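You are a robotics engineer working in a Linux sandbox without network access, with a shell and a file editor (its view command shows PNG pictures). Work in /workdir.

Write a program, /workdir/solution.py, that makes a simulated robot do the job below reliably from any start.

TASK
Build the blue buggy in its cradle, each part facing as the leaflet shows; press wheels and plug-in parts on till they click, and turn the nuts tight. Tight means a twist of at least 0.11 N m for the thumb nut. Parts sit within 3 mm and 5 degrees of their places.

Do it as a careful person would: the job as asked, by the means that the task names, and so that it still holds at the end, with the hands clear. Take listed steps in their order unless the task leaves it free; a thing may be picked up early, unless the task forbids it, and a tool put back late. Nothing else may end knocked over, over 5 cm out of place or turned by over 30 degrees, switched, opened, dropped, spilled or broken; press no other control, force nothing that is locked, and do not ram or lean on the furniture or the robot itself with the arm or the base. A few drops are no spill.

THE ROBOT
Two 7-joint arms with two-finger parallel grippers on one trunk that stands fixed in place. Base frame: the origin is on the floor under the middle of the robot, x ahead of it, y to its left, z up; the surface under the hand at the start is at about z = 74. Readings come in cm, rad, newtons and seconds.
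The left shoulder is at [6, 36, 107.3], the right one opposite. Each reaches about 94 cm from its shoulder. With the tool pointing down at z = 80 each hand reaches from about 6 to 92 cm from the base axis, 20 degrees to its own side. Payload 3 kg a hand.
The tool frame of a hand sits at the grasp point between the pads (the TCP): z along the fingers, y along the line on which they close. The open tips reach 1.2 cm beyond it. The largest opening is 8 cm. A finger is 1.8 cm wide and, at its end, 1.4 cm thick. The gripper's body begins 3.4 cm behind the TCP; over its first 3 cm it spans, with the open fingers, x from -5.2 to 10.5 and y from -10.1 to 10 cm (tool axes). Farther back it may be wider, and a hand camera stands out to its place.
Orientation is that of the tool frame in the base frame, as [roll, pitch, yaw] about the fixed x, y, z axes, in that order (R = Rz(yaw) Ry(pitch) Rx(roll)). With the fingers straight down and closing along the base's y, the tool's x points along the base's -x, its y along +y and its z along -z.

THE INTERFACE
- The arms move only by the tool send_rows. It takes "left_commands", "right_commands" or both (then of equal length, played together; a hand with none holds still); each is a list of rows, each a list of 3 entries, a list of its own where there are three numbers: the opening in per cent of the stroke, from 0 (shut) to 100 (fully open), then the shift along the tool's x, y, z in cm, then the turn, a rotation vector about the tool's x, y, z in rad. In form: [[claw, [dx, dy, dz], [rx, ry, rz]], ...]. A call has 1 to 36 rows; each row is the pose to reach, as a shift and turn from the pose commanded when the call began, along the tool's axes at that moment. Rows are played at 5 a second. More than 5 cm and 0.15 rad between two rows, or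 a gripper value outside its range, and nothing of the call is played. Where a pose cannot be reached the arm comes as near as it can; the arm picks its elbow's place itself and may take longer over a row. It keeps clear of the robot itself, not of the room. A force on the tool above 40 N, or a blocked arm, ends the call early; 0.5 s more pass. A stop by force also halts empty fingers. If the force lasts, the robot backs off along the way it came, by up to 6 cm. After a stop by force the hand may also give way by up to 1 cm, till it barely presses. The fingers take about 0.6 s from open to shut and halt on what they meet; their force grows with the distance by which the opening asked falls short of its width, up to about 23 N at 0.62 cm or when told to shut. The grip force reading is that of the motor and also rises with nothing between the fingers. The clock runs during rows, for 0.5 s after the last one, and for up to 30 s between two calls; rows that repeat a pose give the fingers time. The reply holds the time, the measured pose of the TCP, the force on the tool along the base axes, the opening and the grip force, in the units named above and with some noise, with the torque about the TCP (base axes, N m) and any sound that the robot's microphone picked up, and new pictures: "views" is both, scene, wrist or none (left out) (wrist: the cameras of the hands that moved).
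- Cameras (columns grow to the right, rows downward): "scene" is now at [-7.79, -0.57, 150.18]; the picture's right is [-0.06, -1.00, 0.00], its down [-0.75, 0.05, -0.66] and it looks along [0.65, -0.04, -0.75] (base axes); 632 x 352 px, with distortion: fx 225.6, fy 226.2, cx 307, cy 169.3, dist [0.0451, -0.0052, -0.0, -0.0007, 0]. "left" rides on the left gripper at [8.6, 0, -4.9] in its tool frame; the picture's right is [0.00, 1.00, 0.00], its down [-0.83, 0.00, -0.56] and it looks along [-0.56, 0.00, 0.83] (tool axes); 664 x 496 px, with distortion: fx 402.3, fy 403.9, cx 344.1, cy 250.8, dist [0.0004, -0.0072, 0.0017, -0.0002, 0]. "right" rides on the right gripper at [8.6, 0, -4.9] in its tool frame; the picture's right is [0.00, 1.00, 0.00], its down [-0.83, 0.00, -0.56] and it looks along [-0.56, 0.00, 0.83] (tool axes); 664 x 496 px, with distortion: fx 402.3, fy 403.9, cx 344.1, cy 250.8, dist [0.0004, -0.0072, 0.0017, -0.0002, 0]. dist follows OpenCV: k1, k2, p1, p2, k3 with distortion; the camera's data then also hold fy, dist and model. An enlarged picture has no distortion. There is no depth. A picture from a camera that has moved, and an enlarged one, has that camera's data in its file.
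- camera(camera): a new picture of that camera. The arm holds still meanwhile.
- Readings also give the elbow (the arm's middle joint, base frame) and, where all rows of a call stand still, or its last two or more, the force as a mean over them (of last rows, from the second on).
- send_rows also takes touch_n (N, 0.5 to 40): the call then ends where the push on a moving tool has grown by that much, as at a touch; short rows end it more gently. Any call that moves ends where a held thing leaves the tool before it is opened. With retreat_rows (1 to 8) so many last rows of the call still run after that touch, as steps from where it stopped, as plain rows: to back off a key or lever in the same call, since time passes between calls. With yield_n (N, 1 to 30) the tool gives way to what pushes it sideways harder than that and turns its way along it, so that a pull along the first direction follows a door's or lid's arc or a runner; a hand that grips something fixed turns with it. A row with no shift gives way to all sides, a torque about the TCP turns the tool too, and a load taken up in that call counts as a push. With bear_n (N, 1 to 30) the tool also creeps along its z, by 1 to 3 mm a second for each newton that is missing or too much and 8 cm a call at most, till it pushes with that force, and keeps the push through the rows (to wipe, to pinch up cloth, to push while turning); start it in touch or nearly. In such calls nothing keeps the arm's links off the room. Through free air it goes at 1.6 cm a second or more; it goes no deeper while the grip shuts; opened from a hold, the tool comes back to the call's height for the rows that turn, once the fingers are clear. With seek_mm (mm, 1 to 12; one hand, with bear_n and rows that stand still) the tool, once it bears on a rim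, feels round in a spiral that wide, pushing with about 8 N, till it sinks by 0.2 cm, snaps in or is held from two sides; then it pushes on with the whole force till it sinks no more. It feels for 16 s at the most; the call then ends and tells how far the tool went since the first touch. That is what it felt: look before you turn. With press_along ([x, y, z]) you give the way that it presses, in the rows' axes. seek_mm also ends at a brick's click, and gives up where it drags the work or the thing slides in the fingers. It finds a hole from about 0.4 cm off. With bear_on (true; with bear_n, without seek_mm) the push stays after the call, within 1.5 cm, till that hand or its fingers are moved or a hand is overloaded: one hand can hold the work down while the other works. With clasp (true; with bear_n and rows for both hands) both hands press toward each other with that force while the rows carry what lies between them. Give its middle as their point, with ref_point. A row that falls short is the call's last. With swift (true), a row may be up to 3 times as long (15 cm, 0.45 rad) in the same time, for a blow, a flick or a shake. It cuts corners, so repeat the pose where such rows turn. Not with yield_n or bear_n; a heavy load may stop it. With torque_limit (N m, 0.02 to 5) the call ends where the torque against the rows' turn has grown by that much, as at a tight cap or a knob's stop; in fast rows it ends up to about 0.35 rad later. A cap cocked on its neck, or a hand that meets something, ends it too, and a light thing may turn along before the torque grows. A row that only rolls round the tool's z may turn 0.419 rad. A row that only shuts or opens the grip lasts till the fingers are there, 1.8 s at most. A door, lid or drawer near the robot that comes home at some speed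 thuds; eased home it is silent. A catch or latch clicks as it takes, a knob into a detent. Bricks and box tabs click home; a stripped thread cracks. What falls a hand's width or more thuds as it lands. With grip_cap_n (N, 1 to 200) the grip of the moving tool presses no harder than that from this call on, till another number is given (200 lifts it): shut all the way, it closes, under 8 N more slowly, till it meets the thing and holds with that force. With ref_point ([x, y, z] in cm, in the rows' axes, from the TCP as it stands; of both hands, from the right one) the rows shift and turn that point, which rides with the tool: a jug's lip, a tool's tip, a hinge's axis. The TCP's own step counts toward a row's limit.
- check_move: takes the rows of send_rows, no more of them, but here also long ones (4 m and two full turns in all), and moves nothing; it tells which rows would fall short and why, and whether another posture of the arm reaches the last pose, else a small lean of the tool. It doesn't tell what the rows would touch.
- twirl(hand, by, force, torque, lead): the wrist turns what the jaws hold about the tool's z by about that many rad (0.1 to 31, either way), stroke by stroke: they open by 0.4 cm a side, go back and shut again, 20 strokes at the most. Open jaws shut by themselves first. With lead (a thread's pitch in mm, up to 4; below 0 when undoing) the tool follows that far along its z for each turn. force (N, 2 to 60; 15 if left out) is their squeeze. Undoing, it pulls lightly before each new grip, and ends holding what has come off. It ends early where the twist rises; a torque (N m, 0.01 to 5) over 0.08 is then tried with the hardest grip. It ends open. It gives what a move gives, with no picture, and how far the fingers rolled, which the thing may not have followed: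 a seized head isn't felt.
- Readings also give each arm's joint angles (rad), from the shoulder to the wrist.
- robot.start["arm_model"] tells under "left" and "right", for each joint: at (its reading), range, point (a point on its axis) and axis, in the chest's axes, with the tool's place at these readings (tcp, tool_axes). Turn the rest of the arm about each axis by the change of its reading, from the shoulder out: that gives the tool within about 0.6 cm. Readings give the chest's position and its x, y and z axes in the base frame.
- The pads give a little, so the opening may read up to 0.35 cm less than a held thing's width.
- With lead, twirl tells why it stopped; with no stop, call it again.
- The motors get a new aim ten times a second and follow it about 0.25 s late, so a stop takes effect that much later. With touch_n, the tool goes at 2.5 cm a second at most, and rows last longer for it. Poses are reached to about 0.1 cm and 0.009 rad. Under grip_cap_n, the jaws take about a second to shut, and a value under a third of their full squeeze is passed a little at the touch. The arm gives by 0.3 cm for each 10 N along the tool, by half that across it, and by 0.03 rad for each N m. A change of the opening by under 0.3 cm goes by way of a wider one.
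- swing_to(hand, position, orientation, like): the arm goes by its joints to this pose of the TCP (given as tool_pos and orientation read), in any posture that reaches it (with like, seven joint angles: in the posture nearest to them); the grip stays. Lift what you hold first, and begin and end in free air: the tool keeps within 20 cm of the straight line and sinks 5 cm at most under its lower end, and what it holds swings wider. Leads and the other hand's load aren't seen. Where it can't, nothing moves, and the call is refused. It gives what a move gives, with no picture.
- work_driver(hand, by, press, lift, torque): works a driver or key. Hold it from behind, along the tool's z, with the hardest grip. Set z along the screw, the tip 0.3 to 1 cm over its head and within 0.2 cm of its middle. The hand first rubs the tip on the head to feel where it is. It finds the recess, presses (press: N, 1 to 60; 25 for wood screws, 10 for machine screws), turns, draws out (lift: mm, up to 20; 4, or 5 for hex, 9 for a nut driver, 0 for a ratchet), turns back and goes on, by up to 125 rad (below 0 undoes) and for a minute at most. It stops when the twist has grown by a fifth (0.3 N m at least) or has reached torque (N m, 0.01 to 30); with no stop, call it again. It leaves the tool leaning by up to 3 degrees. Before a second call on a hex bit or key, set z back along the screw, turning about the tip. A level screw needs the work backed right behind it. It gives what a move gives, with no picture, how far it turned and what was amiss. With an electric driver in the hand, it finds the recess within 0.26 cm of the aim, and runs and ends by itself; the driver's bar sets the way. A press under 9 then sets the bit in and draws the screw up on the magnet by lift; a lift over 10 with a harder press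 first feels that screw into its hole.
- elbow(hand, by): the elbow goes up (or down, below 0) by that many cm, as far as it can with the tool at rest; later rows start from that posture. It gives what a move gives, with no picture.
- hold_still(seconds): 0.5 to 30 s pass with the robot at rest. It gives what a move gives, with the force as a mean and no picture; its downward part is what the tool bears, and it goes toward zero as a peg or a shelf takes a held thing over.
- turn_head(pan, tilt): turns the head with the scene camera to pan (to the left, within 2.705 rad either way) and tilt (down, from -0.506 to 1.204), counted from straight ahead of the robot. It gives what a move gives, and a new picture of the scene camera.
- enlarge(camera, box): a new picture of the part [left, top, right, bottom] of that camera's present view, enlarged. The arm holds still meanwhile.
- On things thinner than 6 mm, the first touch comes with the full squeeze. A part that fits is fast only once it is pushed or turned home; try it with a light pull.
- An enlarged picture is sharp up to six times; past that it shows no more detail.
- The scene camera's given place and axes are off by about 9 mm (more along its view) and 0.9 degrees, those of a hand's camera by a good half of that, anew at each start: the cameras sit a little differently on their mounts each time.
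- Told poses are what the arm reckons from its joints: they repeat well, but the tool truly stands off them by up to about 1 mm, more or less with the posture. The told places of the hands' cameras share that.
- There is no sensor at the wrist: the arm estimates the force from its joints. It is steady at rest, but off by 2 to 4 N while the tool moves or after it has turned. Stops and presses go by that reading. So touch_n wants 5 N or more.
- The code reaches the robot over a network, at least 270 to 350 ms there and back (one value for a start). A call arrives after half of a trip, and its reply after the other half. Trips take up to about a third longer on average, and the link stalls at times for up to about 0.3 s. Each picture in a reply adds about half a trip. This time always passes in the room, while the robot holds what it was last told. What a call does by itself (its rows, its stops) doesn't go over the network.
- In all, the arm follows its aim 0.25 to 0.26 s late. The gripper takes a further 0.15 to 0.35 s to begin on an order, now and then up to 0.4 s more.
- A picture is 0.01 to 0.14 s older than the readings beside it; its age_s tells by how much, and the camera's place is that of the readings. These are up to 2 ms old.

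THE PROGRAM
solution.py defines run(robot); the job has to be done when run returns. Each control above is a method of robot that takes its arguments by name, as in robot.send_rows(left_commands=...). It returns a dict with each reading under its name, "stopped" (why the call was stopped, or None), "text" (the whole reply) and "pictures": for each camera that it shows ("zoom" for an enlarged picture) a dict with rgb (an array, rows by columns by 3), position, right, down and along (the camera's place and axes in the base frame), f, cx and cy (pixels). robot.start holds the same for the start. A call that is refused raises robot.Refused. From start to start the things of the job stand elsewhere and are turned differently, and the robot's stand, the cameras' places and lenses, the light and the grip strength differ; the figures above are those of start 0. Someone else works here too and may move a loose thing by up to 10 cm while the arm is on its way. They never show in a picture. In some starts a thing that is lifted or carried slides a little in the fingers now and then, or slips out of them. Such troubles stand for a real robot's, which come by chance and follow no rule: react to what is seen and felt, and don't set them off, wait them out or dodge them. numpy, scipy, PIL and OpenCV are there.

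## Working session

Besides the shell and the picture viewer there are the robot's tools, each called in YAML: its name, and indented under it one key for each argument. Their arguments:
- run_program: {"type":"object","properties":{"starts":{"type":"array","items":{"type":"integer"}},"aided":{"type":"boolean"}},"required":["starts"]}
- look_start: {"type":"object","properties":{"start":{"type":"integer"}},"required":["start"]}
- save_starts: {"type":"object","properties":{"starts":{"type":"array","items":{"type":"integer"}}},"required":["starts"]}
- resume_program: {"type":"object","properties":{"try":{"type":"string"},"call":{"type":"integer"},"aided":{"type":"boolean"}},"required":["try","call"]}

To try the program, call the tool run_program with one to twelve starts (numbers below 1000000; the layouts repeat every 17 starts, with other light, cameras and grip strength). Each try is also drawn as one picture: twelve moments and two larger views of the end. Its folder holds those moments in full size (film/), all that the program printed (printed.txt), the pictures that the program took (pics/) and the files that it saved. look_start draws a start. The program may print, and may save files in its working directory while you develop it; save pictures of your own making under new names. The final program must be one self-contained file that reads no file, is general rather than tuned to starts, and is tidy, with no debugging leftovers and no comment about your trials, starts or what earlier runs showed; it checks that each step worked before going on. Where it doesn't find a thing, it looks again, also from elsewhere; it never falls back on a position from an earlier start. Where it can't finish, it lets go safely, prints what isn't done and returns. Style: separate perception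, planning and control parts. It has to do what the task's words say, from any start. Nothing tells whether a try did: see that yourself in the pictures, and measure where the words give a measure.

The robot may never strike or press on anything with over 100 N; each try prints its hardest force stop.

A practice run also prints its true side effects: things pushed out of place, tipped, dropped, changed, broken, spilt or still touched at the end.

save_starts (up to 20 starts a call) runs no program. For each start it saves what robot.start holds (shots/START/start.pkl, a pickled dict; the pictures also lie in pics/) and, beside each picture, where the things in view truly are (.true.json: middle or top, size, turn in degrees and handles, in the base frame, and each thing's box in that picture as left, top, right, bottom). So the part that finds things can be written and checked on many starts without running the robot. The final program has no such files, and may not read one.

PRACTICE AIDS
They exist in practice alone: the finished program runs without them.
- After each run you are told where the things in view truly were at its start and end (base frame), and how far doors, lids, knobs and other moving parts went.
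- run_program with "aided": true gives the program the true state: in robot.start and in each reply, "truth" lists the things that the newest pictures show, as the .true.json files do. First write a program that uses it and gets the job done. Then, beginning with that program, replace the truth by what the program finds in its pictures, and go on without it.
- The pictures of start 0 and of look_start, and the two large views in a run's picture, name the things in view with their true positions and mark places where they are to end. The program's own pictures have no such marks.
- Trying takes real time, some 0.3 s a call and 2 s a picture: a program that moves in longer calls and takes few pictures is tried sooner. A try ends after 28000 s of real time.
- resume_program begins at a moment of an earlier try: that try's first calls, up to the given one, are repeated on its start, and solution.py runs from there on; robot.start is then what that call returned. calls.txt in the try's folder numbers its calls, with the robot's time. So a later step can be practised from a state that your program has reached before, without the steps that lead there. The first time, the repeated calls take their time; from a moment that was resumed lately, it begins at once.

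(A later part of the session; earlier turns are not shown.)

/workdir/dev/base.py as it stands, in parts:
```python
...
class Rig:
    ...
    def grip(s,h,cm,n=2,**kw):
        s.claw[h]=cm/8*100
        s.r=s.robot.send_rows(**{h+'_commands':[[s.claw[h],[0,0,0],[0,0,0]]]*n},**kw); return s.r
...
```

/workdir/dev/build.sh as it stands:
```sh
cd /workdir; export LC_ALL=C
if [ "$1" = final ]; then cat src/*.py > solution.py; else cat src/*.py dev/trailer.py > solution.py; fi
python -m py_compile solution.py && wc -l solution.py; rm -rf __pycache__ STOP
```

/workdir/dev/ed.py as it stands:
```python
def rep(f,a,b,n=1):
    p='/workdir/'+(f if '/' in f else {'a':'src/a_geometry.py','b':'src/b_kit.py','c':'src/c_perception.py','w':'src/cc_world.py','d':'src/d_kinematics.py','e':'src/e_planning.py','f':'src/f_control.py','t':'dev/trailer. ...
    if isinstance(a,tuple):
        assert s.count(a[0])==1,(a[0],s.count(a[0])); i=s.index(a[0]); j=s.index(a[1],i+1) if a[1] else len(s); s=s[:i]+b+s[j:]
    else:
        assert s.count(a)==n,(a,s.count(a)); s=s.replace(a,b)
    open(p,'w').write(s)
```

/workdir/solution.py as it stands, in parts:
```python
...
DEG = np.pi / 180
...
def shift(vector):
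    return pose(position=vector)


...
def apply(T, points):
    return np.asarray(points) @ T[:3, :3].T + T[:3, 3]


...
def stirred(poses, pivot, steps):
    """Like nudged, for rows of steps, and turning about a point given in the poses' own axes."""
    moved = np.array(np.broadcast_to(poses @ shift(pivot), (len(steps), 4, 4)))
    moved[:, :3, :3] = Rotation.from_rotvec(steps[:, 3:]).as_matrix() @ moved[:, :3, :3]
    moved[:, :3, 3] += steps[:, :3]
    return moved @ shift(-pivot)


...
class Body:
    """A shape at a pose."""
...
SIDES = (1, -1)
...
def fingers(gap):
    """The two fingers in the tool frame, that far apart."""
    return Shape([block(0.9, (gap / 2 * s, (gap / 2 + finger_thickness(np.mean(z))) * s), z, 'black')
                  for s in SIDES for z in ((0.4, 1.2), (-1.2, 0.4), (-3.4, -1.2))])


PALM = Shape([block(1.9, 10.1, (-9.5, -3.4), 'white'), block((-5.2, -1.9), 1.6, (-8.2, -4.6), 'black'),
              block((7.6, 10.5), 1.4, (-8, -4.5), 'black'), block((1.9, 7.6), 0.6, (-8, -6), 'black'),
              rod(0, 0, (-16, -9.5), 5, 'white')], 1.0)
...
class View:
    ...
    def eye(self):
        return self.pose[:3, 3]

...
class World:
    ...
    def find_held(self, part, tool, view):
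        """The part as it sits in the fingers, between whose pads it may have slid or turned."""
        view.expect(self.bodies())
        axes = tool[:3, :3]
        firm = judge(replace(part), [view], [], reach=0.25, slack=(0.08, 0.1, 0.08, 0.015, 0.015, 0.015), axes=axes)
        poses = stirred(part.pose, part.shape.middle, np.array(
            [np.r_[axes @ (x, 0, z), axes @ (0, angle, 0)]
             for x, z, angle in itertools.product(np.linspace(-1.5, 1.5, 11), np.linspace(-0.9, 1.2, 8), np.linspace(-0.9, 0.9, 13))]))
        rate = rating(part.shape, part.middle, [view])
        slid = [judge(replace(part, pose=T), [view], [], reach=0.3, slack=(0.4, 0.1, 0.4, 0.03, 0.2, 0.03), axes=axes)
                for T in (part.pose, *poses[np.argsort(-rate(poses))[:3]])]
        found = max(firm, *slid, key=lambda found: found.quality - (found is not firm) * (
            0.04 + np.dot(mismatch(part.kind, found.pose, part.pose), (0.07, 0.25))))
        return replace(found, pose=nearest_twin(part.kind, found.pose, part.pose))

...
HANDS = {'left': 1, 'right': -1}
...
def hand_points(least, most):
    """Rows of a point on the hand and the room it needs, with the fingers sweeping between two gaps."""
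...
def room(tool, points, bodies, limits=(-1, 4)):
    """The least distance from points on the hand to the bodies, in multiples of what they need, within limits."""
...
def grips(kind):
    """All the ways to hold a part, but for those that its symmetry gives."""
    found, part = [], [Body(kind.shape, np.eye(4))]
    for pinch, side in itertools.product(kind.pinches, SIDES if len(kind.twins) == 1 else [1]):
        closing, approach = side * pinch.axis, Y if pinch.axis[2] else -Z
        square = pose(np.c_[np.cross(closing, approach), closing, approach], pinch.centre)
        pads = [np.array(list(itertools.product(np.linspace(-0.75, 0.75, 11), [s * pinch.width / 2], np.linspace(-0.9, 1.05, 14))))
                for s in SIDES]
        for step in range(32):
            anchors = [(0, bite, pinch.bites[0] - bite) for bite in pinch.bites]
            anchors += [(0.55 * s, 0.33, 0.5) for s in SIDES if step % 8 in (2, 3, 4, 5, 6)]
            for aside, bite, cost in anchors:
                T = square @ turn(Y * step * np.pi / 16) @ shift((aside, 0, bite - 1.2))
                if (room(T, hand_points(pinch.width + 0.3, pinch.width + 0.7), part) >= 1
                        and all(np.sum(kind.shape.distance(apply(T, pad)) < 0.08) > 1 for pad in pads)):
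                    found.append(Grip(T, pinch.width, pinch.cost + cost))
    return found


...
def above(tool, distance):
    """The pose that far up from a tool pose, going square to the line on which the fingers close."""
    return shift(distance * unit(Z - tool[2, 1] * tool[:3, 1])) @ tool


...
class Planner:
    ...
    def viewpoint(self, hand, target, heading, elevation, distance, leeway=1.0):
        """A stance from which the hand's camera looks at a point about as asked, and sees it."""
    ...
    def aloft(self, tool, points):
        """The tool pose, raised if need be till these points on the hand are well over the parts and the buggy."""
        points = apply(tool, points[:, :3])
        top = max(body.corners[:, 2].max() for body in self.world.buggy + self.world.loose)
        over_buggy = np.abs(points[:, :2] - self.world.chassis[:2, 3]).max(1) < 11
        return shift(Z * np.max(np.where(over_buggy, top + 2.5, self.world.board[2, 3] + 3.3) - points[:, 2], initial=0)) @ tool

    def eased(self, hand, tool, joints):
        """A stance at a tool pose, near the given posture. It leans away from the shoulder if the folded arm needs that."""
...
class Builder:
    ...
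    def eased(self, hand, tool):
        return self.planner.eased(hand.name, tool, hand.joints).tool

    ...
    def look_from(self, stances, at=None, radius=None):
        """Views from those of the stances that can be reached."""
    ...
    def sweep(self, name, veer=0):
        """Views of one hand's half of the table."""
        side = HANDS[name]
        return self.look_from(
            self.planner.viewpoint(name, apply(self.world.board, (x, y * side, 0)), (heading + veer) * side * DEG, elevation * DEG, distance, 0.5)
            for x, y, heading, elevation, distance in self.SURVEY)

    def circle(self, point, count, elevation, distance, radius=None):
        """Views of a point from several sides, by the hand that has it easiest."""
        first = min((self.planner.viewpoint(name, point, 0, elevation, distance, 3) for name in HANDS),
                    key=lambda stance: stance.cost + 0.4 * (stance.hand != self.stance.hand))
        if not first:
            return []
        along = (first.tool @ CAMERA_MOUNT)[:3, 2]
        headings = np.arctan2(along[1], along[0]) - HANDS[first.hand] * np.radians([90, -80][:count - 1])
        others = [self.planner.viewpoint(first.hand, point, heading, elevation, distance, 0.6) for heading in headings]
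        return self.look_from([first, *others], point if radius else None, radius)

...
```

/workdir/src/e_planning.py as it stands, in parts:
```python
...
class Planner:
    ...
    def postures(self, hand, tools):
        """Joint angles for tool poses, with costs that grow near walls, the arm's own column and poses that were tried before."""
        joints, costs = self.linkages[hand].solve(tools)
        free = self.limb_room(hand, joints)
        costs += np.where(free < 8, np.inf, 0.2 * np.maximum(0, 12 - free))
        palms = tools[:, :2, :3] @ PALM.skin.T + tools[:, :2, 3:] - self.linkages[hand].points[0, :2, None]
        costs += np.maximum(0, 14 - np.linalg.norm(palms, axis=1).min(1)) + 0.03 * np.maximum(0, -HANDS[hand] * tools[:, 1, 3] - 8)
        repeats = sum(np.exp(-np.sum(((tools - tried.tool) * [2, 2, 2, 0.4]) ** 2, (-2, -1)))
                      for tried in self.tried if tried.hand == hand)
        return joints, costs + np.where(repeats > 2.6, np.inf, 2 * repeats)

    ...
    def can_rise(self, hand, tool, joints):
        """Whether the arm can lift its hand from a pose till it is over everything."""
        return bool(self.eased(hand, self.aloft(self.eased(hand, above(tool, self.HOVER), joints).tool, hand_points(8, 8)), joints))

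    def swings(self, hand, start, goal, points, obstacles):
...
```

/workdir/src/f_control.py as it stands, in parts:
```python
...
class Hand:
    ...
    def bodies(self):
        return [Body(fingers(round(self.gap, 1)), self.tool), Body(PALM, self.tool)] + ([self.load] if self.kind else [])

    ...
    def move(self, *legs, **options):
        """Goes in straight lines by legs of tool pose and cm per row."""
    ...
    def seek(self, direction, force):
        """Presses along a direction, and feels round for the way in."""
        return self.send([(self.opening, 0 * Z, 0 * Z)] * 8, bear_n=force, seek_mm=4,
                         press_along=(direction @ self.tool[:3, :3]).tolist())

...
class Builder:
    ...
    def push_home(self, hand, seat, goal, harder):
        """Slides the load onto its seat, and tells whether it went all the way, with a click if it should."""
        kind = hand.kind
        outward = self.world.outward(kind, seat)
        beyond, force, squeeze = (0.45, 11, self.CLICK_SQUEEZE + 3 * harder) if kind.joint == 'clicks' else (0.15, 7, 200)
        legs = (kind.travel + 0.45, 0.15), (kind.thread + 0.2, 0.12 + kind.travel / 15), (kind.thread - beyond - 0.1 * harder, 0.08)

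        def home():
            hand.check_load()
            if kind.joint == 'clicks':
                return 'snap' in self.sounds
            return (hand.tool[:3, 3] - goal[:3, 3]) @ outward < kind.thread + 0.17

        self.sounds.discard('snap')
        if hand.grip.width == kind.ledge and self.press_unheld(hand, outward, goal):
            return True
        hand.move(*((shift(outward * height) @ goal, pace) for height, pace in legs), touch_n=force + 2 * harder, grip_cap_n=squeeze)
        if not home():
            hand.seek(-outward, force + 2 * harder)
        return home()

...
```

```bash
cd /workdir; cat src/c_perception.py
```

```text
# ======================================================================================
# Perception
# ======================================================================================

TINT_TICKS = np.arange(-2.6, 1.4, 0.1), np.arange(-0.6, 0.8, 0.02), np.arange(-0.6, 0.6, 0.02)
MAT_COLOUR = np.array([1.02, 1, 0.98])
# A mount that is fitted from afar misplaces things near the fingers by this much (camera axes, to be added).
NEAR_BIAS = 0, -0.1, 0.06
SIGHTS = sphere_points(160)
LEVEL_SLACK = 0.5, 0.5, 0.04, 0.005, 0.005, 0.3


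@functools.cache
def likelihoods():
    """The likelihood of each tint (rows) under each paint (columns), and last under the best of them."""
    light, *chroma = (grid.ravel() for grid in np.meshgrid(*TINT_TICKS, indexing='ij'))
    columns = []
    for mean_light, light_spread, *mean_chroma, spread in PAINTS.values():
        strength, hue = np.linalg.norm(mean_chroma), unit(np.add(mean_chroma, 0.01))
        off = np.transpose(chroma) - mean_chroma
        narrow = 0.004 + 0.04 * strength + 0.01 * np.exp(-light)
        wide = narrow + spread
        misfit = (((light - mean_light) / light_spread) ** 2 + (off @ hue / wide) ** 2
                  + (off @ [hue[1], -hue[0]] / narrow) ** 2)
        columns.append((1 + misfit / 6) ** -4.5 / (light_spread * wide * narrow))
    return np.ascontiguousarray(np.transpose(columns + [np.max(columns, 0)]), np.float32)


def log_colour(paint):
    light, _, red, green, _ = PAINTS[paint]
    return light + np.log([1 + 2 * red + green, 1 - red + green, 1 - red - 2 * green])


def shown_edges(shape, eye, sharp):
    """Points and directions of the edges that show from eye; a crease shows if rounded by less than sharp."""
    sight = unit(eye - shape.edges[:, :3])
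    a, b = dot(shape.edges[:, 6:9], sight), dot(shape.edges[:, 9:12], sight)
    solid = shape.edges[:, 13].astype(int)
    rim = a * b < 0
    crease = (np.minimum(a, b) > 0.12) & (shape.edges[:, 12] < np.where(np.isin(solid, shape.rods), 0.06, sharp))
    keep = rim | crease & (shape.paints[solid] != PAINT_NAMES.index('black'))
    edges, sight, rim, solid = shape.edges[keep], sight[keep], rim[keep], solid[keep]
    outward, across = unit(edges[:, 6:9] + edges[:, 9:12]), unit(np.cross(edges[:, 3:6], sight))
    across *= np.sign(dot(across, outward))[:, None]
    points = edges[:, :3] + edges[:, 12:13] * np.where(rim[:, None], across, outward)
    shown = np.ones(len(points), bool)
    for aside in 0.015, -0.015:
        depths = shape.cast(eye, unit(points + aside * across - eye))
        depths[np.arange(len(points)), solid] = np.inf
        blends = np.isfinite(depths.min(1)) & (shape.paints[depths.argmin(1)] == shape.paints[solid])
        shown &= (depths.min(1) > np.linalg.norm(points - eye, axis=1) - 0.06) & ~(blends & rim & (aside > 0))
    return points[shown], edges[shown, 3:6]


@functools.cache
def contours(shape, count=48):
    """For each line of sight: points spread over the edges that show of a shape, and their directions."""
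    edges = [np.hstack(shown_edges(shape, shape.middle + 40 * sight, 0.3)) for sight in SIGHTS]
    return np.float32([rows[np.int32(np.arange(count) * len(rows) / count)] for rows in edges])


@functools.cache
def appearance(shape, count=96):
    """For each line of sight: points spread evenly over what shows of a shape, their paints, and its area."""
    points, paints, areas = [], [], []
    spread = (np.arange(1, 5 * count)[:, None] * [0.7548777, 0.5698403]) % 1 - 0.5
    for sight in SIGHTS:
        plane = turn(aligning(Z, sight))[:3, :2]
        size = np.ptp(shape.corners @ plane, axis=0)
        eye = shape.middle + 1e3 * sight
        rays = unit(shape.middle + spread * size @ plane.T - eye)
        depths = shape.cast(eye, rays)
        hits = np.flatnonzero(np.isfinite(depths.min(1)))
        chosen = np.resize(hits, count)
        points.append(eye + rays[chosen] * depths[chosen].min(1)[:, None])
        paints.append(shape.paints[depths[chosen].argmin(1)])
        areas.append(size.prod() * len(hits) / len(rays))
    return np.float32(points), np.array(paints), np.array(areas)


class View:
    """One picture, freed of distortion, with its camera's pose and the hand in front of it."""

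    CELL = 4

    def __init__(self, picture, mount_error=np.eye(4), hand=()):
        self.focal, self.centre, self.hand = picture['f'], np.float32([picture['cx'], picture['cy']]), list(hand)
        self.rgb = picture['rgb']
        self.size = np.array(self.rgb.shape[1::-1])
        if 'dist' in picture:
            bent, straight = (np.array([[self.focal, 0, self.centre[0]], [0, f, self.centre[1]], [0, 0, 1]])
                              for f in (picture['fy'], self.focal))
            maps = cv2.initUndistortRectifyMap(bent, np.array(picture['dist']), None, straight, self.size, cv2.CV_32F)
            self.rgb = cv2.remap(self.rgb, *maps, cv2.INTER_CUBIC, borderMode=cv2.BORDER_REPLICATE)
        axes = Rotation.from_matrix(np.c_[picture['right'], picture['down'], picture['along']])
        self.told = pose(axes.as_matrix(), picture['position'])
        self.pose = self.told @ mount_error
        self.radiance = cv2.GaussianBlur((np.float32(self.rgb) / 100) ** 1.6, (0, 0), 0.8)
        self.tints = self.depth = self.backdrop = None

    @property
    def eye(self):
        return self.pose[:3, 3]

    def local(self, points):
        return (points - self.eye) @ self.pose[:3, :3]

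    def pixels(self, local):
        return self.centre + self.focal * local[..., :2] / np.maximum(local[..., 2:], 0.1)

    def project(self, points):
        return self.pixels(self.local(points))

    def contains(self, pixels, border=0):
        inside = (pixels >= border) & (pixels < self.size - 1 - border)
        return inside[..., 0] & inside[..., 1]

    def expect(self, bodies):
        """Works out how well the known bodies explain each pixel, and how far away they are."""
        cells = np.stack(np.meshgrid(*(np.arange(1.5, n, self.CELL) for n in self.size)), -1)
        rays = unit(np.insert((cells - self.centre) / self.focal, 2, 1, -1)) @ self.pose[:3, :3].T
        depth, paint = (a.reshape(rays.shape[:2]) for a in first_hits(bodies, self.eye, rays.reshape(-1, 3)))
        hand = cv2.erode(first_hits(self.hand, self.eye, rays.reshape(-1, 3))[0].reshape(depth.shape), None, iterations=3)
        paint[hand < depth] = -1
        self.depth = np.minimum(depth, hand) * (rays @ self.pose[:3, 2])
        if self.tints is None:
            self.tints = self.read_tints(paint)
        paint, table = np.uint8(paint % (len(PAINTS) + 1)), likelihoods()
        low, high = cv2.erode(paint, None), cv2.dilate(paint, None)
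        blend = np.where(low == high, paint, PAINT_NAMES.index('steel'))
        nearby = [table[self.tints, cv2.resize(p, self.size, interpolation=cv2.INTER_NEAREST)] for p in (paint, low, high, blend)]
        self.backdrop = np.max(nearby, 0) + 0.015 * table[self.tints, -1]

    def read_tints(self, paint):
        """The tint of each pixel, with the light that falls on the nearby mat or wood taken out."""
        colour = cv2.GaussianBlur(np.float32(self.rgb) + 2, (0, 0), 0.8)
        coarse, paint = np.log(colour[2::self.CELL, 2::self.CELL][2::5, 2::5]), paint[2::5, 2::5]
        light = np.full(coarse.shape, np.nan, np.float32)
        for name in 'mat', 'wood':
            shown = paint == PAINT_NAMES.index(name)
            light[shown] = coarse[shown] - log_colour(name)
        known = np.isfinite(light[..., 0])
        if known.sum() < 20:
            light[:] = np.median(coarse) + np.log(MAT_COLOUR)
        else:
            width = int(np.clip(0.5 * self.focal / np.median(self.depth[2::5, 2::5][known]), 5, 21)) | 1
            usual = np.median(light[known], 0)
            light[~(np.ptp(light - usual, axis=2) < 0.25)] = usual
            light = ndimage.median_filter(light, (width, width, 1))
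        red, green, blue = cv2.split(colour / cv2.resize(np.exp(cv2.blur(light, (3, 3))), self.size))
        total = red + green + blue
        values = np.log(total / 3), (red - green) / total, (green - blue) / total
        steps = [np.rint((v - t[0]) / (t[1] - t[0])).astype(int) for v, t in zip(values, TINT_TICKS)]
        return np.int32(np.ravel_multi_index(steps, [len(t) for t in TINT_TICKS], mode='clip'))

    def evidence(self, local, paints):
        """From -1 to 1, how much likelier these paints are at these points than the known bodies; 0 if hidden."""
        pixels = self.pixels(local)
        inside = self.contains(pixels)
        u, v = (np.int32(pixels[..., k] + 0.5) * inside for k in (0, 1))
        ours, theirs = likelihoods()[self.tints[v, u], paints], self.backdrop[v, u]
        shown = inside & (local[..., 2] < self.depth[v // self.CELL, u // self.CELL] + 0.3)
        return shown * (ours - theirs) / (ours + theirs)

    def shows(self, point):
        return bool(self.evidence(self.local(point), 0))

    def find_edges(self, pixels, normals, reach):
        """How far along each normal the likeliest edge lies (pixels), and how clear it is (0 to 1)."""
        step = max(0.5, reach / 10)
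        offsets = np.arange(-14, 15) * step
        lines = pixels[:, None] + normals[:, None] * offsets[:, None]
        profile = sum(cv2.remap(self.radiance, np.float32(lines + aside * normals[:, None, ::-1] * [1, -1]), None,
                                cv2.INTER_LINEAR, borderMode=cv2.BORDER_REPLICATE) for aside in (-1.5, 0, 1.5)) / 3
        jump = np.linalg.norm(profile[:, 4:] + profile[:, 3:-1] - profile[:, 1:-3] - profile[:, :-4], axis=2)
        before, here, after, offsets = jump[:, :-2], jump[:, 1:-1], jump[:, 2:], offsets[3:-3]
        contrast = here ** 2 / (0.02 + profile[:, 3:-3].mean(2))
        clarity = ((here > before) & (here >= after)) * contrast / (contrast + 0.03)
        best = np.arange(len(pixels)), (clarity * np.exp(-(offsets / reach) ** 2)).argmax(1)
        fine = 0.5 * (before - after)[best] / np.minimum((before - 2 * here + after)[best], -1e-9)
        return offsets[best[1]] + step * np.clip(fine, -0.5, 0.5), clarity[best]


def outline(body, view, others):
    """Points on the edges of a body that a view should show, and the directions of these edges."""
    eye = apply(inverse(body.pose), view.eye)
    points, tangents = shown_edges(body.shape, eye, min(0.3, 5 * np.linalg.norm(eye) / view.focal))
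    points, tangents = apply(body.pose, points), tangents @ body.pose[:3, :3].T
    depth = first_hits(others + view.hand, view.eye, unit(points - view.eye))[0]
    shown = view.contains(view.project(points), 5) & (depth > np.linalg.norm(points - view.eye, axis=1) - 0.1)
    return points[shown], tangents[shown]


@dataclass
class Fit:
    """How a set of bodies matched the pictures."""
    agreement: float
    information: np.ndarray


def fit_edges(bodies, views, others=(), reach=0.4, slack=(0.5, 0.3), axes=np.eye(3)):
    """Moves the bodies as one till their outlines lie on the edges in the views.

    slack is how far their place and their turn may be off beforehand, as two numbers or as six along axes.
    """
    root = np.kron(np.eye(2), axes) / np.repeat(slack, 6 // len(slack))
    stiffness, moved = root @ root.T, np.zeros(6)
    for width in np.geomspace(reach, 0.1, 3 + round(2 * np.log2(reach / 0.1))):
        pivot, rows = bodies[0].middle, [np.zeros((0, 9))]
        for view, body in itertools.product(views, bodies):
            points, tangents = outline(body, view, [b for b in [*bodies, *others] if b is not body])
            if len(points):
                local = view.local(points)
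                pixels, scale = view.pixels(local), view.focal / local[:, 2]
                normals = unit(view.project(points + 0.01 * tangents) - pixels)[:, ::-1] * [1, -1]
                offset, clarity = view.find_edges(pixels, normals, max(2, width * np.median(scale)))
                push = np.c_[normals, -dot(normals, local[:, :2]) / local[:, 2]] @ view.pose[:3, :3].T
                rows.append(np.c_[push, np.cross(points - pivot, push), offset / scale, clarity, np.hypot(0.7 / scale, 0.025)])
        rows = np.vstack(rows)
        J, (offset, clarity, noise), step = rows[:, :6], rows[:, 6:].T, np.zeros(6)
        for tolerance in width * np.array([1, 0.6, 0.4, 0.3]):
            weight = clarity / (2 * noise * (1 + ((offset - J @ step) / np.hypot(tolerance, noise)) ** 2)) ** 2
            information = J.T @ (J * weight[:, None])
            step = np.linalg.solve(information + stiffness, J.T @ (weight * offset) - stiffness @ moved)
        moved += step
        for body in bodies:
            body.pose = nudged(shift(pivot), step) @ shift(-pivot) @ body.pose
    return Fit(np.sum(clarity * np.exp(-((offset - J @ step) / (2 * noise)) ** 2)) / (len(J) + 5), information + stiffness)


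def seen_from(view, shape, poses):
    """For each pose: the line of sight, and the turn (transposed) and shift into the camera's axes."""
    seen = np.float32(inverse(view.pose) @ poses)
    R, p = seen[:, :3, :3], seen[:, None, :3, 3]
    return ((-(p @ R)[:, 0] - shape.middle) @ SIGHTS.T).argmax(1), R.transpose(0, 2, 1), p


def paint_score(shape, views, poses):
    """For each pose, the share of the shape for which the views speak, less that against which they speak."""
    points, paints, areas = appearance(shape)
    score = np.zeros(len(poses))
    for view in views:
        sight, R, p = seen_from(view, shape, poses)
        score += areas[sight] * view.evidence(points[sight] @ R + p, paints[sight]).mean(1)
    return score / (areas.mean() * len(views))


class Sketch:
    """The directions of the edges that a view shows round a spot, as doubled angles."""

    SCALE = 10

    def __init__(self, view, spot, radius):
        self.view, self.half = view, int(radius * self.SCALE)
        self.zoom = self.SCALE * view.local(spot)[2] / view.focal
        self.offset = np.float32(self.half - self.zoom * view.project(spot))
        patch = cv2.warpAffine(cv2.GaussianBlur(np.float32(view.rgb), (0, 0), 0.7 / self.zoom),
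                               np.c_[self.zoom * np.eye(2), self.offset], (2 * self.half + 1,) * 2,
                               borderMode=cv2.BORDER_REPLICATE)
        down, right = np.gradient(np.log(patch + 25), axis=(0, 1))
        doubled = ((right + 1j * down) ** 2).sum(2)
        self.field = ndimage.gaussian_filter(doubled / (np.abs(doubled) + 0.0025), 1.0)

    def score(self, shape, poses, edges=None):
        """For each pose, how well the shape's edges (or the given ones) follow those of the picture, up to 1."""
        sight, R, p = seen_from(self.view, shape, poses)
        edges = contours(shape)[sight] if edges is None else np.float32(edges)
        local, tangents = edges[..., :3] @ R + p, edges[..., 3:] @ R
        way = (tangents[..., :2] * local[..., 2:] - local[..., :2] * tangents[..., 2:]).view(np.complex64)[..., 0] ** 2
        cell = np.clip(np.int32(self.view.pixels(local) * self.zoom + self.offset + 0.5), 0, 2 * self.half)
        return -np.mean((self.field[cell[..., 1], cell[..., 0]] * way.conj()).real / (np.abs(way) + 1e-9), 1)


def rating(shape, spot, views):
    """A quick function that rates rows of poses near a spot by paints and edges."""
    sketches = [Sketch(view, spot, 2 * shape.radius + 3) for view in views]
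    return lambda poses: paint_score(shape, views, poses) + 2 * np.mean([s.score(shape, poses) for s in sketches], 0)


def climb(shape, poses, rate, spread, relief=None, rounds=7, tries=40):
    """Improves each pose's rating by ever smaller random steps; on a relief the shape also sinks."""
    random = np.random.default_rng(0)
    for scale in 0.7 ** np.arange(rounds):
        steps = random.normal(size=(len(poses), tries, 6)) * spread * scale
        steps[:, 0], steps[:, ::2, 3:5] = 0, 0
        near = stirred(np.repeat(poses, tries, 0), shape.middle, steps.reshape(-1, 6))
        near = relief.settle(shape, near) if relief else near
        scores = rate(near)
        heights = (near @ shift(shape.middle))[:, 2, 3].reshape(-1, tries)
        sinking = np.clip(heights[:, :1] - heights, -0.3, 0.15)
        best = np.arange(len(poses)) * tries + (scores.reshape(-1, tries) + 0.6 * sinking).argmax(1)
        poses = near[best]
    return poses, scores[best]


def search_level(shape, guess, views, extent):
    """The best pose for a shape within extent (x, y and turn about z) of a guess."""
    poses = stirred(guess, shape.middle, level_steps(extent))
    rate = functools.partial(paint_score, shape, views)
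    spread = np.array([extent[0], extent[1], 0, 0, 0, 3 * extent[2]]) / 15
    poses, scores = climb(shape, poses[np.argsort(-rate(poses))[:4]], rate, spread)
    return poses[scores.argmax()]


def calibrate(chassis, views):
    """The chassis pose and the cameras' mount errors that bring all views into accord, and how many views each has."""
    measures = []
    for camera, name in enumerate(views):
        for view in views[name]:
            body = Body(CHASSIS, search_level(CHASSIS, chassis, [view], (2.5, 2.5, 0.1)))
            fit = fit_edges([body], [view], reach=0.8, slack=(2, 0.1))
            if fit.agreement > 0.45:
                floor = np.diag(np.repeat([0.03, 0.002], 3) ** 2)
                whiten = np.linalg.inv(np.linalg.cholesky(np.linalg.inv(fit.information) + floor))
                measures.append((camera, view.told, inverse(view.pose) @ body.pose @ shift(CHASSIS.middle), whiten))

    def unpack(x):
        return nudged(chassis, x[:6]), [nudged(np.eye(4), step) for step in x[6:].reshape(-1, 6)]

    def misfit(x):
        found, mounts = unpack(x)
        middle = found @ shift(CHASSIS.middle)
        level = [(found[2, 3] + TABLE_LEVEL - TABLE_HEIGHT) / 0.1, *found[:2, 2] / 0.002]
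        return np.concatenate([whiten @ step_between(middle, told @ mounts[camera] @ seen)
                               for camera, told, seen, whiten in measures]
                              + [level, x[6:] / np.resize(np.repeat([0.5, 0.01], 3), len(x) - 6)])

    found, mounts = unpack(optimize.least_squares(misfit, np.zeros(6 + 6 * len(views)), loss='soft_l1', x_scale='jac').x)
    mounts = [shift(NEAR_BIAS) @ mount for mount in mounts]
    return found, dict(zip(views, mounts)), np.bincount([measure[0] for measure in measures], minlength=len(views))


class Relief:
    """The heights of known bodies over the part of the table where the kit lies."""

    STEP = 0.25

    def __init__(self, bodies, centre):
        self.corner = centre[:2] - (21, 54)
        self.grid = np.stack(np.mgrid[0:54:self.STEP, 0:108:self.STEP], -1) + self.corner
        eye = centre + 1e4 * Z
        rays = unit(np.insert(self.grid, 2, centre[2], -1) - eye)
        depth, paint = (a.reshape(rays.shape[:2]) for a in first_hits(bodies, eye, rays.reshape(-1, 3)))
        paper = paint == PAINT_NAMES.index('paper')
        self.open = ~ndimage.binary_dilation(paper, iterations=4)
        heights = np.where(paper | (paint < 0), TABLE_HEIGHT, eye[2] + depth * rays[..., 2])
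        self.heights = cv2.erode(np.float32(heights), None)

    def height(self, points):
        cell = np.clip(np.int32((points[..., :2] - self.corner) / self.STEP + 0.5), 0, np.array(self.heights.shape) - 1)
        return self.heights[cell[..., 0], cell[..., 1]]

    def settle(self, shape, poses):
        """The poses, raised or lowered till the shape just rests on the relief."""
        feet = shape.feet @ poses[:, :3, :3].transpose(0, 2, 1) + poses[:, None, :3, 3]
        poses[:, 2, 3] += (self.height(feet) - feet[..., 2]).max(1)
        return poses

    def spots(self, kind, views):
        """Places where the views show unexplained paint of this kind, the likeliest first."""
        size = 0.35 * np.median(kind.shape.high - kind.shape.low) / self.STEP
        response = 0
        for lift in 0.7, 1.6, 3.2:
            points = np.float32(np.dstack([self.grid, self.heights + lift]))
            votes = np.array([view.evidence(view.local(points), PAINT_NAMES.index(kind.paint)) for view in views])
            share = np.float32(np.maximum(votes, 0).sum(0) / (np.count_nonzero(votes, 0) + 0.7)) ** 2 * self.open
            response = np.maximum(response, cv2.GaussianBlur(share, (0, 0), size) - 0.9 * cv2.GaussianBlur(share, (0, 0), 2.5 * size))
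        peaks = (response == ndimage.maximum_filter(response, int(2 * size) + 7)) & (response > 0.01) & self.open
        return np.dstack([self.grid, self.heights + 1])[peaks][np.argsort(-response[peaks])]


def distinct(kind, poses, scores, count):
    """The best poses that differ from each other in place or turn, whatever the part's symmetry."""
    chosen, scores, middles = [], np.array(scores), (poses @ shift(kind.shape.middle))[:, :3, 3]
    while len(chosen) < count and np.isfinite(scores.max()):
        best = scores.argmax()
        chosen.append(poses[best])
        alike = np.einsum('nij,tij->nt', poses[:, :3, :3], (poses[best] @ kind.twins)[:, :3, :3]).max(1)
        near = np.linalg.norm(middles - middles[best], axis=1) < 0.45 * kind.shape.radius
        scores[near & (alike > 1 + 2 * np.cos(35 * DEG))] = -np.inf
    return np.array(chosen)


@dataclass(eq=False)
class Part(Body):
    """A part of the kit as it was seen, and how sure that is."""
    kind: Kind = None
    quality: float = 0.0
    examined: bool = False

    @property
    def level(self):
        return np.abs(self.pose[2, :3]).max() > np.cos(2 * DEG)

    @property
    def upright(self):
        ups = [1, *self.kind.twins[:, 2, 2], *(seat[2, 2] for seat in self.kind.seats)]
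        return np.max(np.multiply(ups, self.pose[2, 2])) > np.cos(2 * DEG)


def judge(part, views, others, **options):
    """Fits a part to the views and rates the match of its edges and its paints."""
    agreement = fit_edges([part], views, others, **options).agreement
    part.quality = agreement + 0.25 * np.tanh(2 * paint_score(part.shape, views, part.pose[None])[0])
    return part


def levelled(shape, T):
    """The pose turned about the shape's middle till the nearest of its axes is upright."""
    axis = T[:3, np.abs(T[2, :3]).argmax()]
    return stirred(T, shape.middle, np.r_[0, 0, 0, aligning(axis * np.sign(axis[2]), Z)][None])[0]


def right_way_up(part, views):
    """The part, turned over if its lettering says so. Where none shows, it is taken to stand upright."""
    if not part.kind.lettering:
        return part
    evidence = 0.01 * part.pose[2, 2]
    length, side, _ = part.shape.high
    x, z = np.meshgrid(np.linspace(-0.7, 0.7, 60) * length, np.array([3, 1, -1, -3]) * part.kind.lettering)
    for view, face in itertools.product(views, part.pose @ part.kind.twins):
        points = apply(face, np.dstack([x, np.full(x.shape, side), z]))
        pixels, facing = np.float32(view.project(points)), unit(view.eye - points.mean((0, 1))) @ face[:3, 1]
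        if facing > 0.15 and view.contains(pixels).all():
            light = np.log(cv2.remap(view.radiance, pixels, None, cv2.INTER_LINEAR).sum(2) + 0.01)
            evidence += facing * np.median([1 / 3, -1, 1, -1 / 3] @ light)
    return part if evidence > 0 else replace(part, pose=part.pose @ OVER)


def judge_lying(kind, T, views, relief, others):
    """Like judge, for a loose part: it lies flat if it can, and leans only where something holds it up."""
    shape, parts = kind.shape, []
    flat = Part(shape, relief.settle(shape, levelled(shape, T)[None])[0], kind)
    under = relief.height(flat.middle + (flat.corners - flat.middle) * np.linspace(0, 1.3, 6)[:, None, None])
    if flat.corners[:, 2].min() - under[:2].max() < 0.1:
        parts.append(judge(flat, views, others, slack=LEVEL_SLACK))
    if not parts or parts[0].quality < 0.75 or np.ptp(under) > 0.2:
        parts.append(judge(Part(shape, T, kind), views, others))
        parts[-1].quality -= 0.05
    for part in parts:
        part.quality -= max(0, *(overlap(part, body) - 0.25 for body in others)) + 0.03 * (not part.upright)
    return right_way_up(max(parts, key=lambda part: part.quality), views)


def recognise(kind, spot, views, relief, others):
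    """The likeliest pose for a part of this kind that lies, any way up, near a spot."""
    shape = kind.shape
    views = [view for view in views if view.shows(spot + Z)]
    views = sorted(views, key=lambda view: -view.focal / view.local(spot)[2])[:5]
    if not views:
        return Part(shape, shift(spot), kind)
    others = [body for body in others if np.linalg.norm(body.middle - spot) < 8 + shape.radius + body.shape.radius]
    ups = [up for up in itertools.product((0, 1, -1), repeat=3) if 0 < np.count_nonzero(up) < 3]
    turns = np.concatenate([spins(12) @ turn(aligning(unit(up) + 1e-6, Z)) for up in ups])
    stride = 0.25 + 0.16 * shape.radius
    poses = np.concatenate([shift(spot + stride * np.array([x, y, 0])) @ turns @ shift(-shape.middle)
                            for x in (0, 1, -1) for y in (0, 1, -1)])
    rate = rating(shape, spot, views)
    scores, upright, spread = rate(relief.settle(shape, poses)), poses[:, 2, 2] > 0.99, np.repeat([0.5 * stride, 0.18], 3)
    anyhow = climb(shape, distinct(kind, poses, scores, 12), rate, spread, relief)
    standing = climb(shape, distinct(kind, poses[upright], scores[upright], 3), rate, spread * [1, 1, 0, 0, 0, 1], relief)
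    parts = [judge_lying(kind, T, views, relief, others) for T in (*distinct(kind, *anyhow, 4), *distinct(kind, *standing, 1))]
    return max(parts, key=lambda part: part.quality)
```

```bash
cd /workdir; cat > /tmp/e.py <<'E'
exec(open('/workdir/dev/ed.py').read())
rep('e','''Joint angles for tool poses, with costs that grow near walls, the arm's own column and poses that were tried before.''','''Joint angles for tool poses, with costs that grow near walls, the arm's own column and poses tried before.''')
rep('e','''        costs += np.maximum(0, 14 - np.linalg.norm(palms, axis=1).min(1)) + 0.03 * np.maximum(0, -HANDS[hand] * tools[:, 1, 3] - 8)
''','''        costs += np.maximum(0, 14 - np.linalg.norm(palms, axis=1).min(1))
        costs += 0.03 * np.maximum(0, -HANDS[hand] * tools[:, 1, 3] - 8)
''')
rep('e','''        return bool(self.eased(hand, self.aloft(self.eased(hand, above(tool, self.HOVER), joints).tool, hand_points(8, 8)), joints))
''','''        hover = self.eased(hand, above(tool, self.HOVER), joints).tool
        return bool(self.eased(hand, self.aloft(hover, hand_points(8, 8)), joints))
''')
E
python /tmp/e.py; sh dev/build.sh final; awk 'length>130{print FILENAME": "FNR": "length}' solution.py | wc -l; awk 'length>138{print FNR": "length}' solution.py; grep -n "open(\|pickle\|/workdir" solution.py
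```

```text
2290 solution.py
11
1939: 146
```

```bash
cd /workdir; cat > /tmp/e.py <<'E'
exec(open('/workdir/dev/ed.py').read())
rep('f',('''        side = HANDS[name]
        return self.look_from(''','''    def circle('''),'''        side, board = HANDS[name], self.world.board
        return self.look_from(
            self.planner.viewpoint(name, apply(board, (x, y * side, 0)), (heading + veer) * side * DEG,
                                   elevation * DEG, distance, 0.5)
            for x, y, heading, elevation, distance in self.SURVEY)

''')
E
python /tmp/e.py; sh dev/build.sh final; awk 'length>130{print FNR": "$0}' solution.py
```

```text
2291 solution.py
819:             response = np.maximum(response, cv2.GaussianBlur(share, (0, 0), size) - 0.9 * cv2.GaussianBlur(share, (0, 0), 2.5 * size))
990:         """A point on one side of the board where a part of that radius has most room, clear of the wheels' way and reserved room."""
1121:              for x, z, angle in itertools.product(np.linspace(-1.5, 1.5, 11), np.linspace(-0.9, 1.2, 8), np.linspace(-0.9, 0.9, 13))]))
1259:         pads = [np.array(list(itertools.product(np.linspace(-0.75, 0.75, 11), [s * pinch.width / 2], np.linspace(-0.9, 1.05, 14))))
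1512:                 giving = [Body(fingers(a.grip.width), np.eye(4)), Body(fingers(a.grip.width + 1), np.eye(4)), Body(PALM, np.eye(4))]
1757:         rows = [[float(100 * gap / 8), np.array(move, float).tolist(), np.array(spin, float).tolist()] for gap, move, spin in rows]
2069:             if room(shift(hand.kind.thread * Z) @ goal, hand_points(hand.grip.width, hand.grip.width), self.world.bodies()) < -0.5:
2097:         legs = (kind.travel + 0.45, 0.15), (kind.thread + 0.2, 0.12 + kind.travel / 15), (kind.thread - beyond - 0.1 * harder, 0.08)
2108:         hand.move(*((shift(outward * height) @ goal, pace) for height, pace in legs), touch_n=force + 2 * harder, grip_cap_n=squeeze)
2245:         """Fills all seats of a kind. After trouble, or a view that defies fitting, it frees the hands, looks round and plans anew."""
```

```bash
cd /workdir; cat > /tmp/e.py <<'E'
exec(open('/workdir/dev/ed.py').read())
rep('c','''            response = np.maximum(response, cv2.GaussianBlur(share, (0, 0), size) - 0.9 * cv2.GaussianBlur(share, (0, 0), 2.5 * size))
''','''            blobs = cv2.GaussianBlur(share, (0, 0), size) - 0.9 * cv2.GaussianBlur(share, (0, 0), 2.5 * size)
            response = np.maximum(response, blobs)
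''')
rep('w','''A point on one side of the board where a part of that radius has most room, clear of the wheels' way and reserved room.''','''The point on one side of the board where a part of that radius is least in the way.''')
rep('w','''        poses = stirred(part.pose, part.shape.middle, np.array(
            [np.r_[axes @ (x, 0, z), axes @ (0, angle, 0)]
             for x, z, angle in itertools.product(np.linspace(-1.5, 1.5, 11), np.linspace(-0.9, 1.2, 8), np.linspace(-0.9, 0.9, 13))]))
''','''        slips = itertools.product(np.linspace(-1.5, 1.5, 11), np.linspace(-0.9, 1.2, 8), np.linspace(-0.9, 0.9, 13))
        steps = np.array([np.r_[axes @ (x, 0, z), axes @ (0, angle, 0)] for x, z, angle in slips])
        poses = stirred(part.pose, part.shape.middle, steps)
''')
rep('e','''        pads = [np.array(list(itertools.product(np.linspace(-0.75, 0.75, 11), [s * pinch.width / 2], np.linspace(-0.9, 1.05, 14))))
                for s in SIDES]
''','''        pad = np.array(list(itertools.product(np.linspace(-0.75, 0.75, 11), [pinch.width / 2], np.linspace(-0.9, 1.05, 14))))
''')
rep('e','''all(np.sum(kind.shape.distance(apply(T, pad)) < 0.08) > 1 for pad in pads)):''','''all(np.sum(kind.shape.distance(apply(T, pad * [1, s, 1])) < 0.08) > 1 for s in SIDES)):''')
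rep('e','''                giving = [Body(fingers(a.grip.width), np.eye(4)), Body(fingers(a.grip.width + 1), np.eye(4)), Body(PALM, np.eye(4))]
''','''                giving = [Body(shape, np.eye(4)) for shape in (fingers(a.grip.width), fingers(a.grip.width + 1), PALM)]
''')
rep('f','''        rows = [[float(100 * gap / 8), np.array(move, float).tolist(), np.array(spin, float).tolist()] for gap, move, spin in rows]
''','''        rows = [[float(100 * gap / 8), move.tolist(), spin.tolist()] for gap, move, spin in rows]
''')
rep('f','''            if room(shift(hand.kind.thread * Z) @ goal, hand_points(hand.grip.width, hand.grip.width), self.world.bodies()) < -0.5:
''','''            points = hand_points(hand.grip.width, hand.grip.width)
            if room(shift(hand.kind.thread * Z) @ goal, points, self.world.bodies()) < -0.5:
''')
rep('f',('''        beyond, force, squeeze = (0.45''','''        def home():'''),'''        beyond, force, squeeze = (0.45, 11, self.CLICK_SQUEEZE + 3 * harder) if kind.joint == 'clicks' else (0.15, 7, 200)
        beyond, force = beyond + 0.1 * harder, force + 2 * harder
        legs = (kind.travel + 0.45, 0.15), (kind.thread + 0.2, 0.12 + kind.travel / 15), (kind.thread - beyond, 0.08)

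''')
rep('f','touch_n=force + 2 * harder, grip_cap_n','touch_n=force, grip_cap_n')
rep('f','hand.seek(-outward, force + 2 * harder)','hand.seek(-outward, force)')
rep('f','''Fills all seats of a kind. After trouble, or a view that defies fitting, it frees the hands, looks round and plans anew.''','''Fills all seats of a kind. After any trouble it frees the hands, looks round and plans anew.''')
E
python /tmp/e.py; sh dev/build.sh final; awk 'length>130{print FNR": "$0}' solution.py; grep -n "\.send(" src/f_control.py | cut -c1-170; python dev/t22.py 5 0 15
```

```text
2293 solution.py
85:        return self.send(rows, **options)
96:        return self.send([(self.opening, 0 * Z, 0 * Z)] * 8, bear_n=force, seek_mm=4,
101:        self.send([(self.opening, 0 * Z, 0 * Z)], **options)
154:            self.send([(0, 0 * Z, angle * Z)])
156:        self.send(rolls(self.opening, 0, -sum(steps)))
442:        hand.send(rolls(opening, 0, wind))
446:            hand.send(3 * (rolls(0, 0, stroke) + rolls(opening, stroke, 0)), grip_cap_n=self.NUT_SQUEEZE)
0 strip [11.  2. -2.] | l lean  0 w1.2+1.4 c0.8+0.6 | l lean  0 w1.2+0.9 c0.2+0.6 SPOT  2.8s
0 18s
15 nut [-7.  8. -2.] | r lean 22 w2.0+1.4 c0.4+0.5 | r lean 23 w2.0+0.9 c0.4+0.5 SPOT  2.2s
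15 strip [18. 37. -4.] | l lean  0 w1.2+1.4 c0.1+0.0 | l lean  0 w1.2+0.9 c0.0+0.0 SPOT  2.2s
15 17s
```

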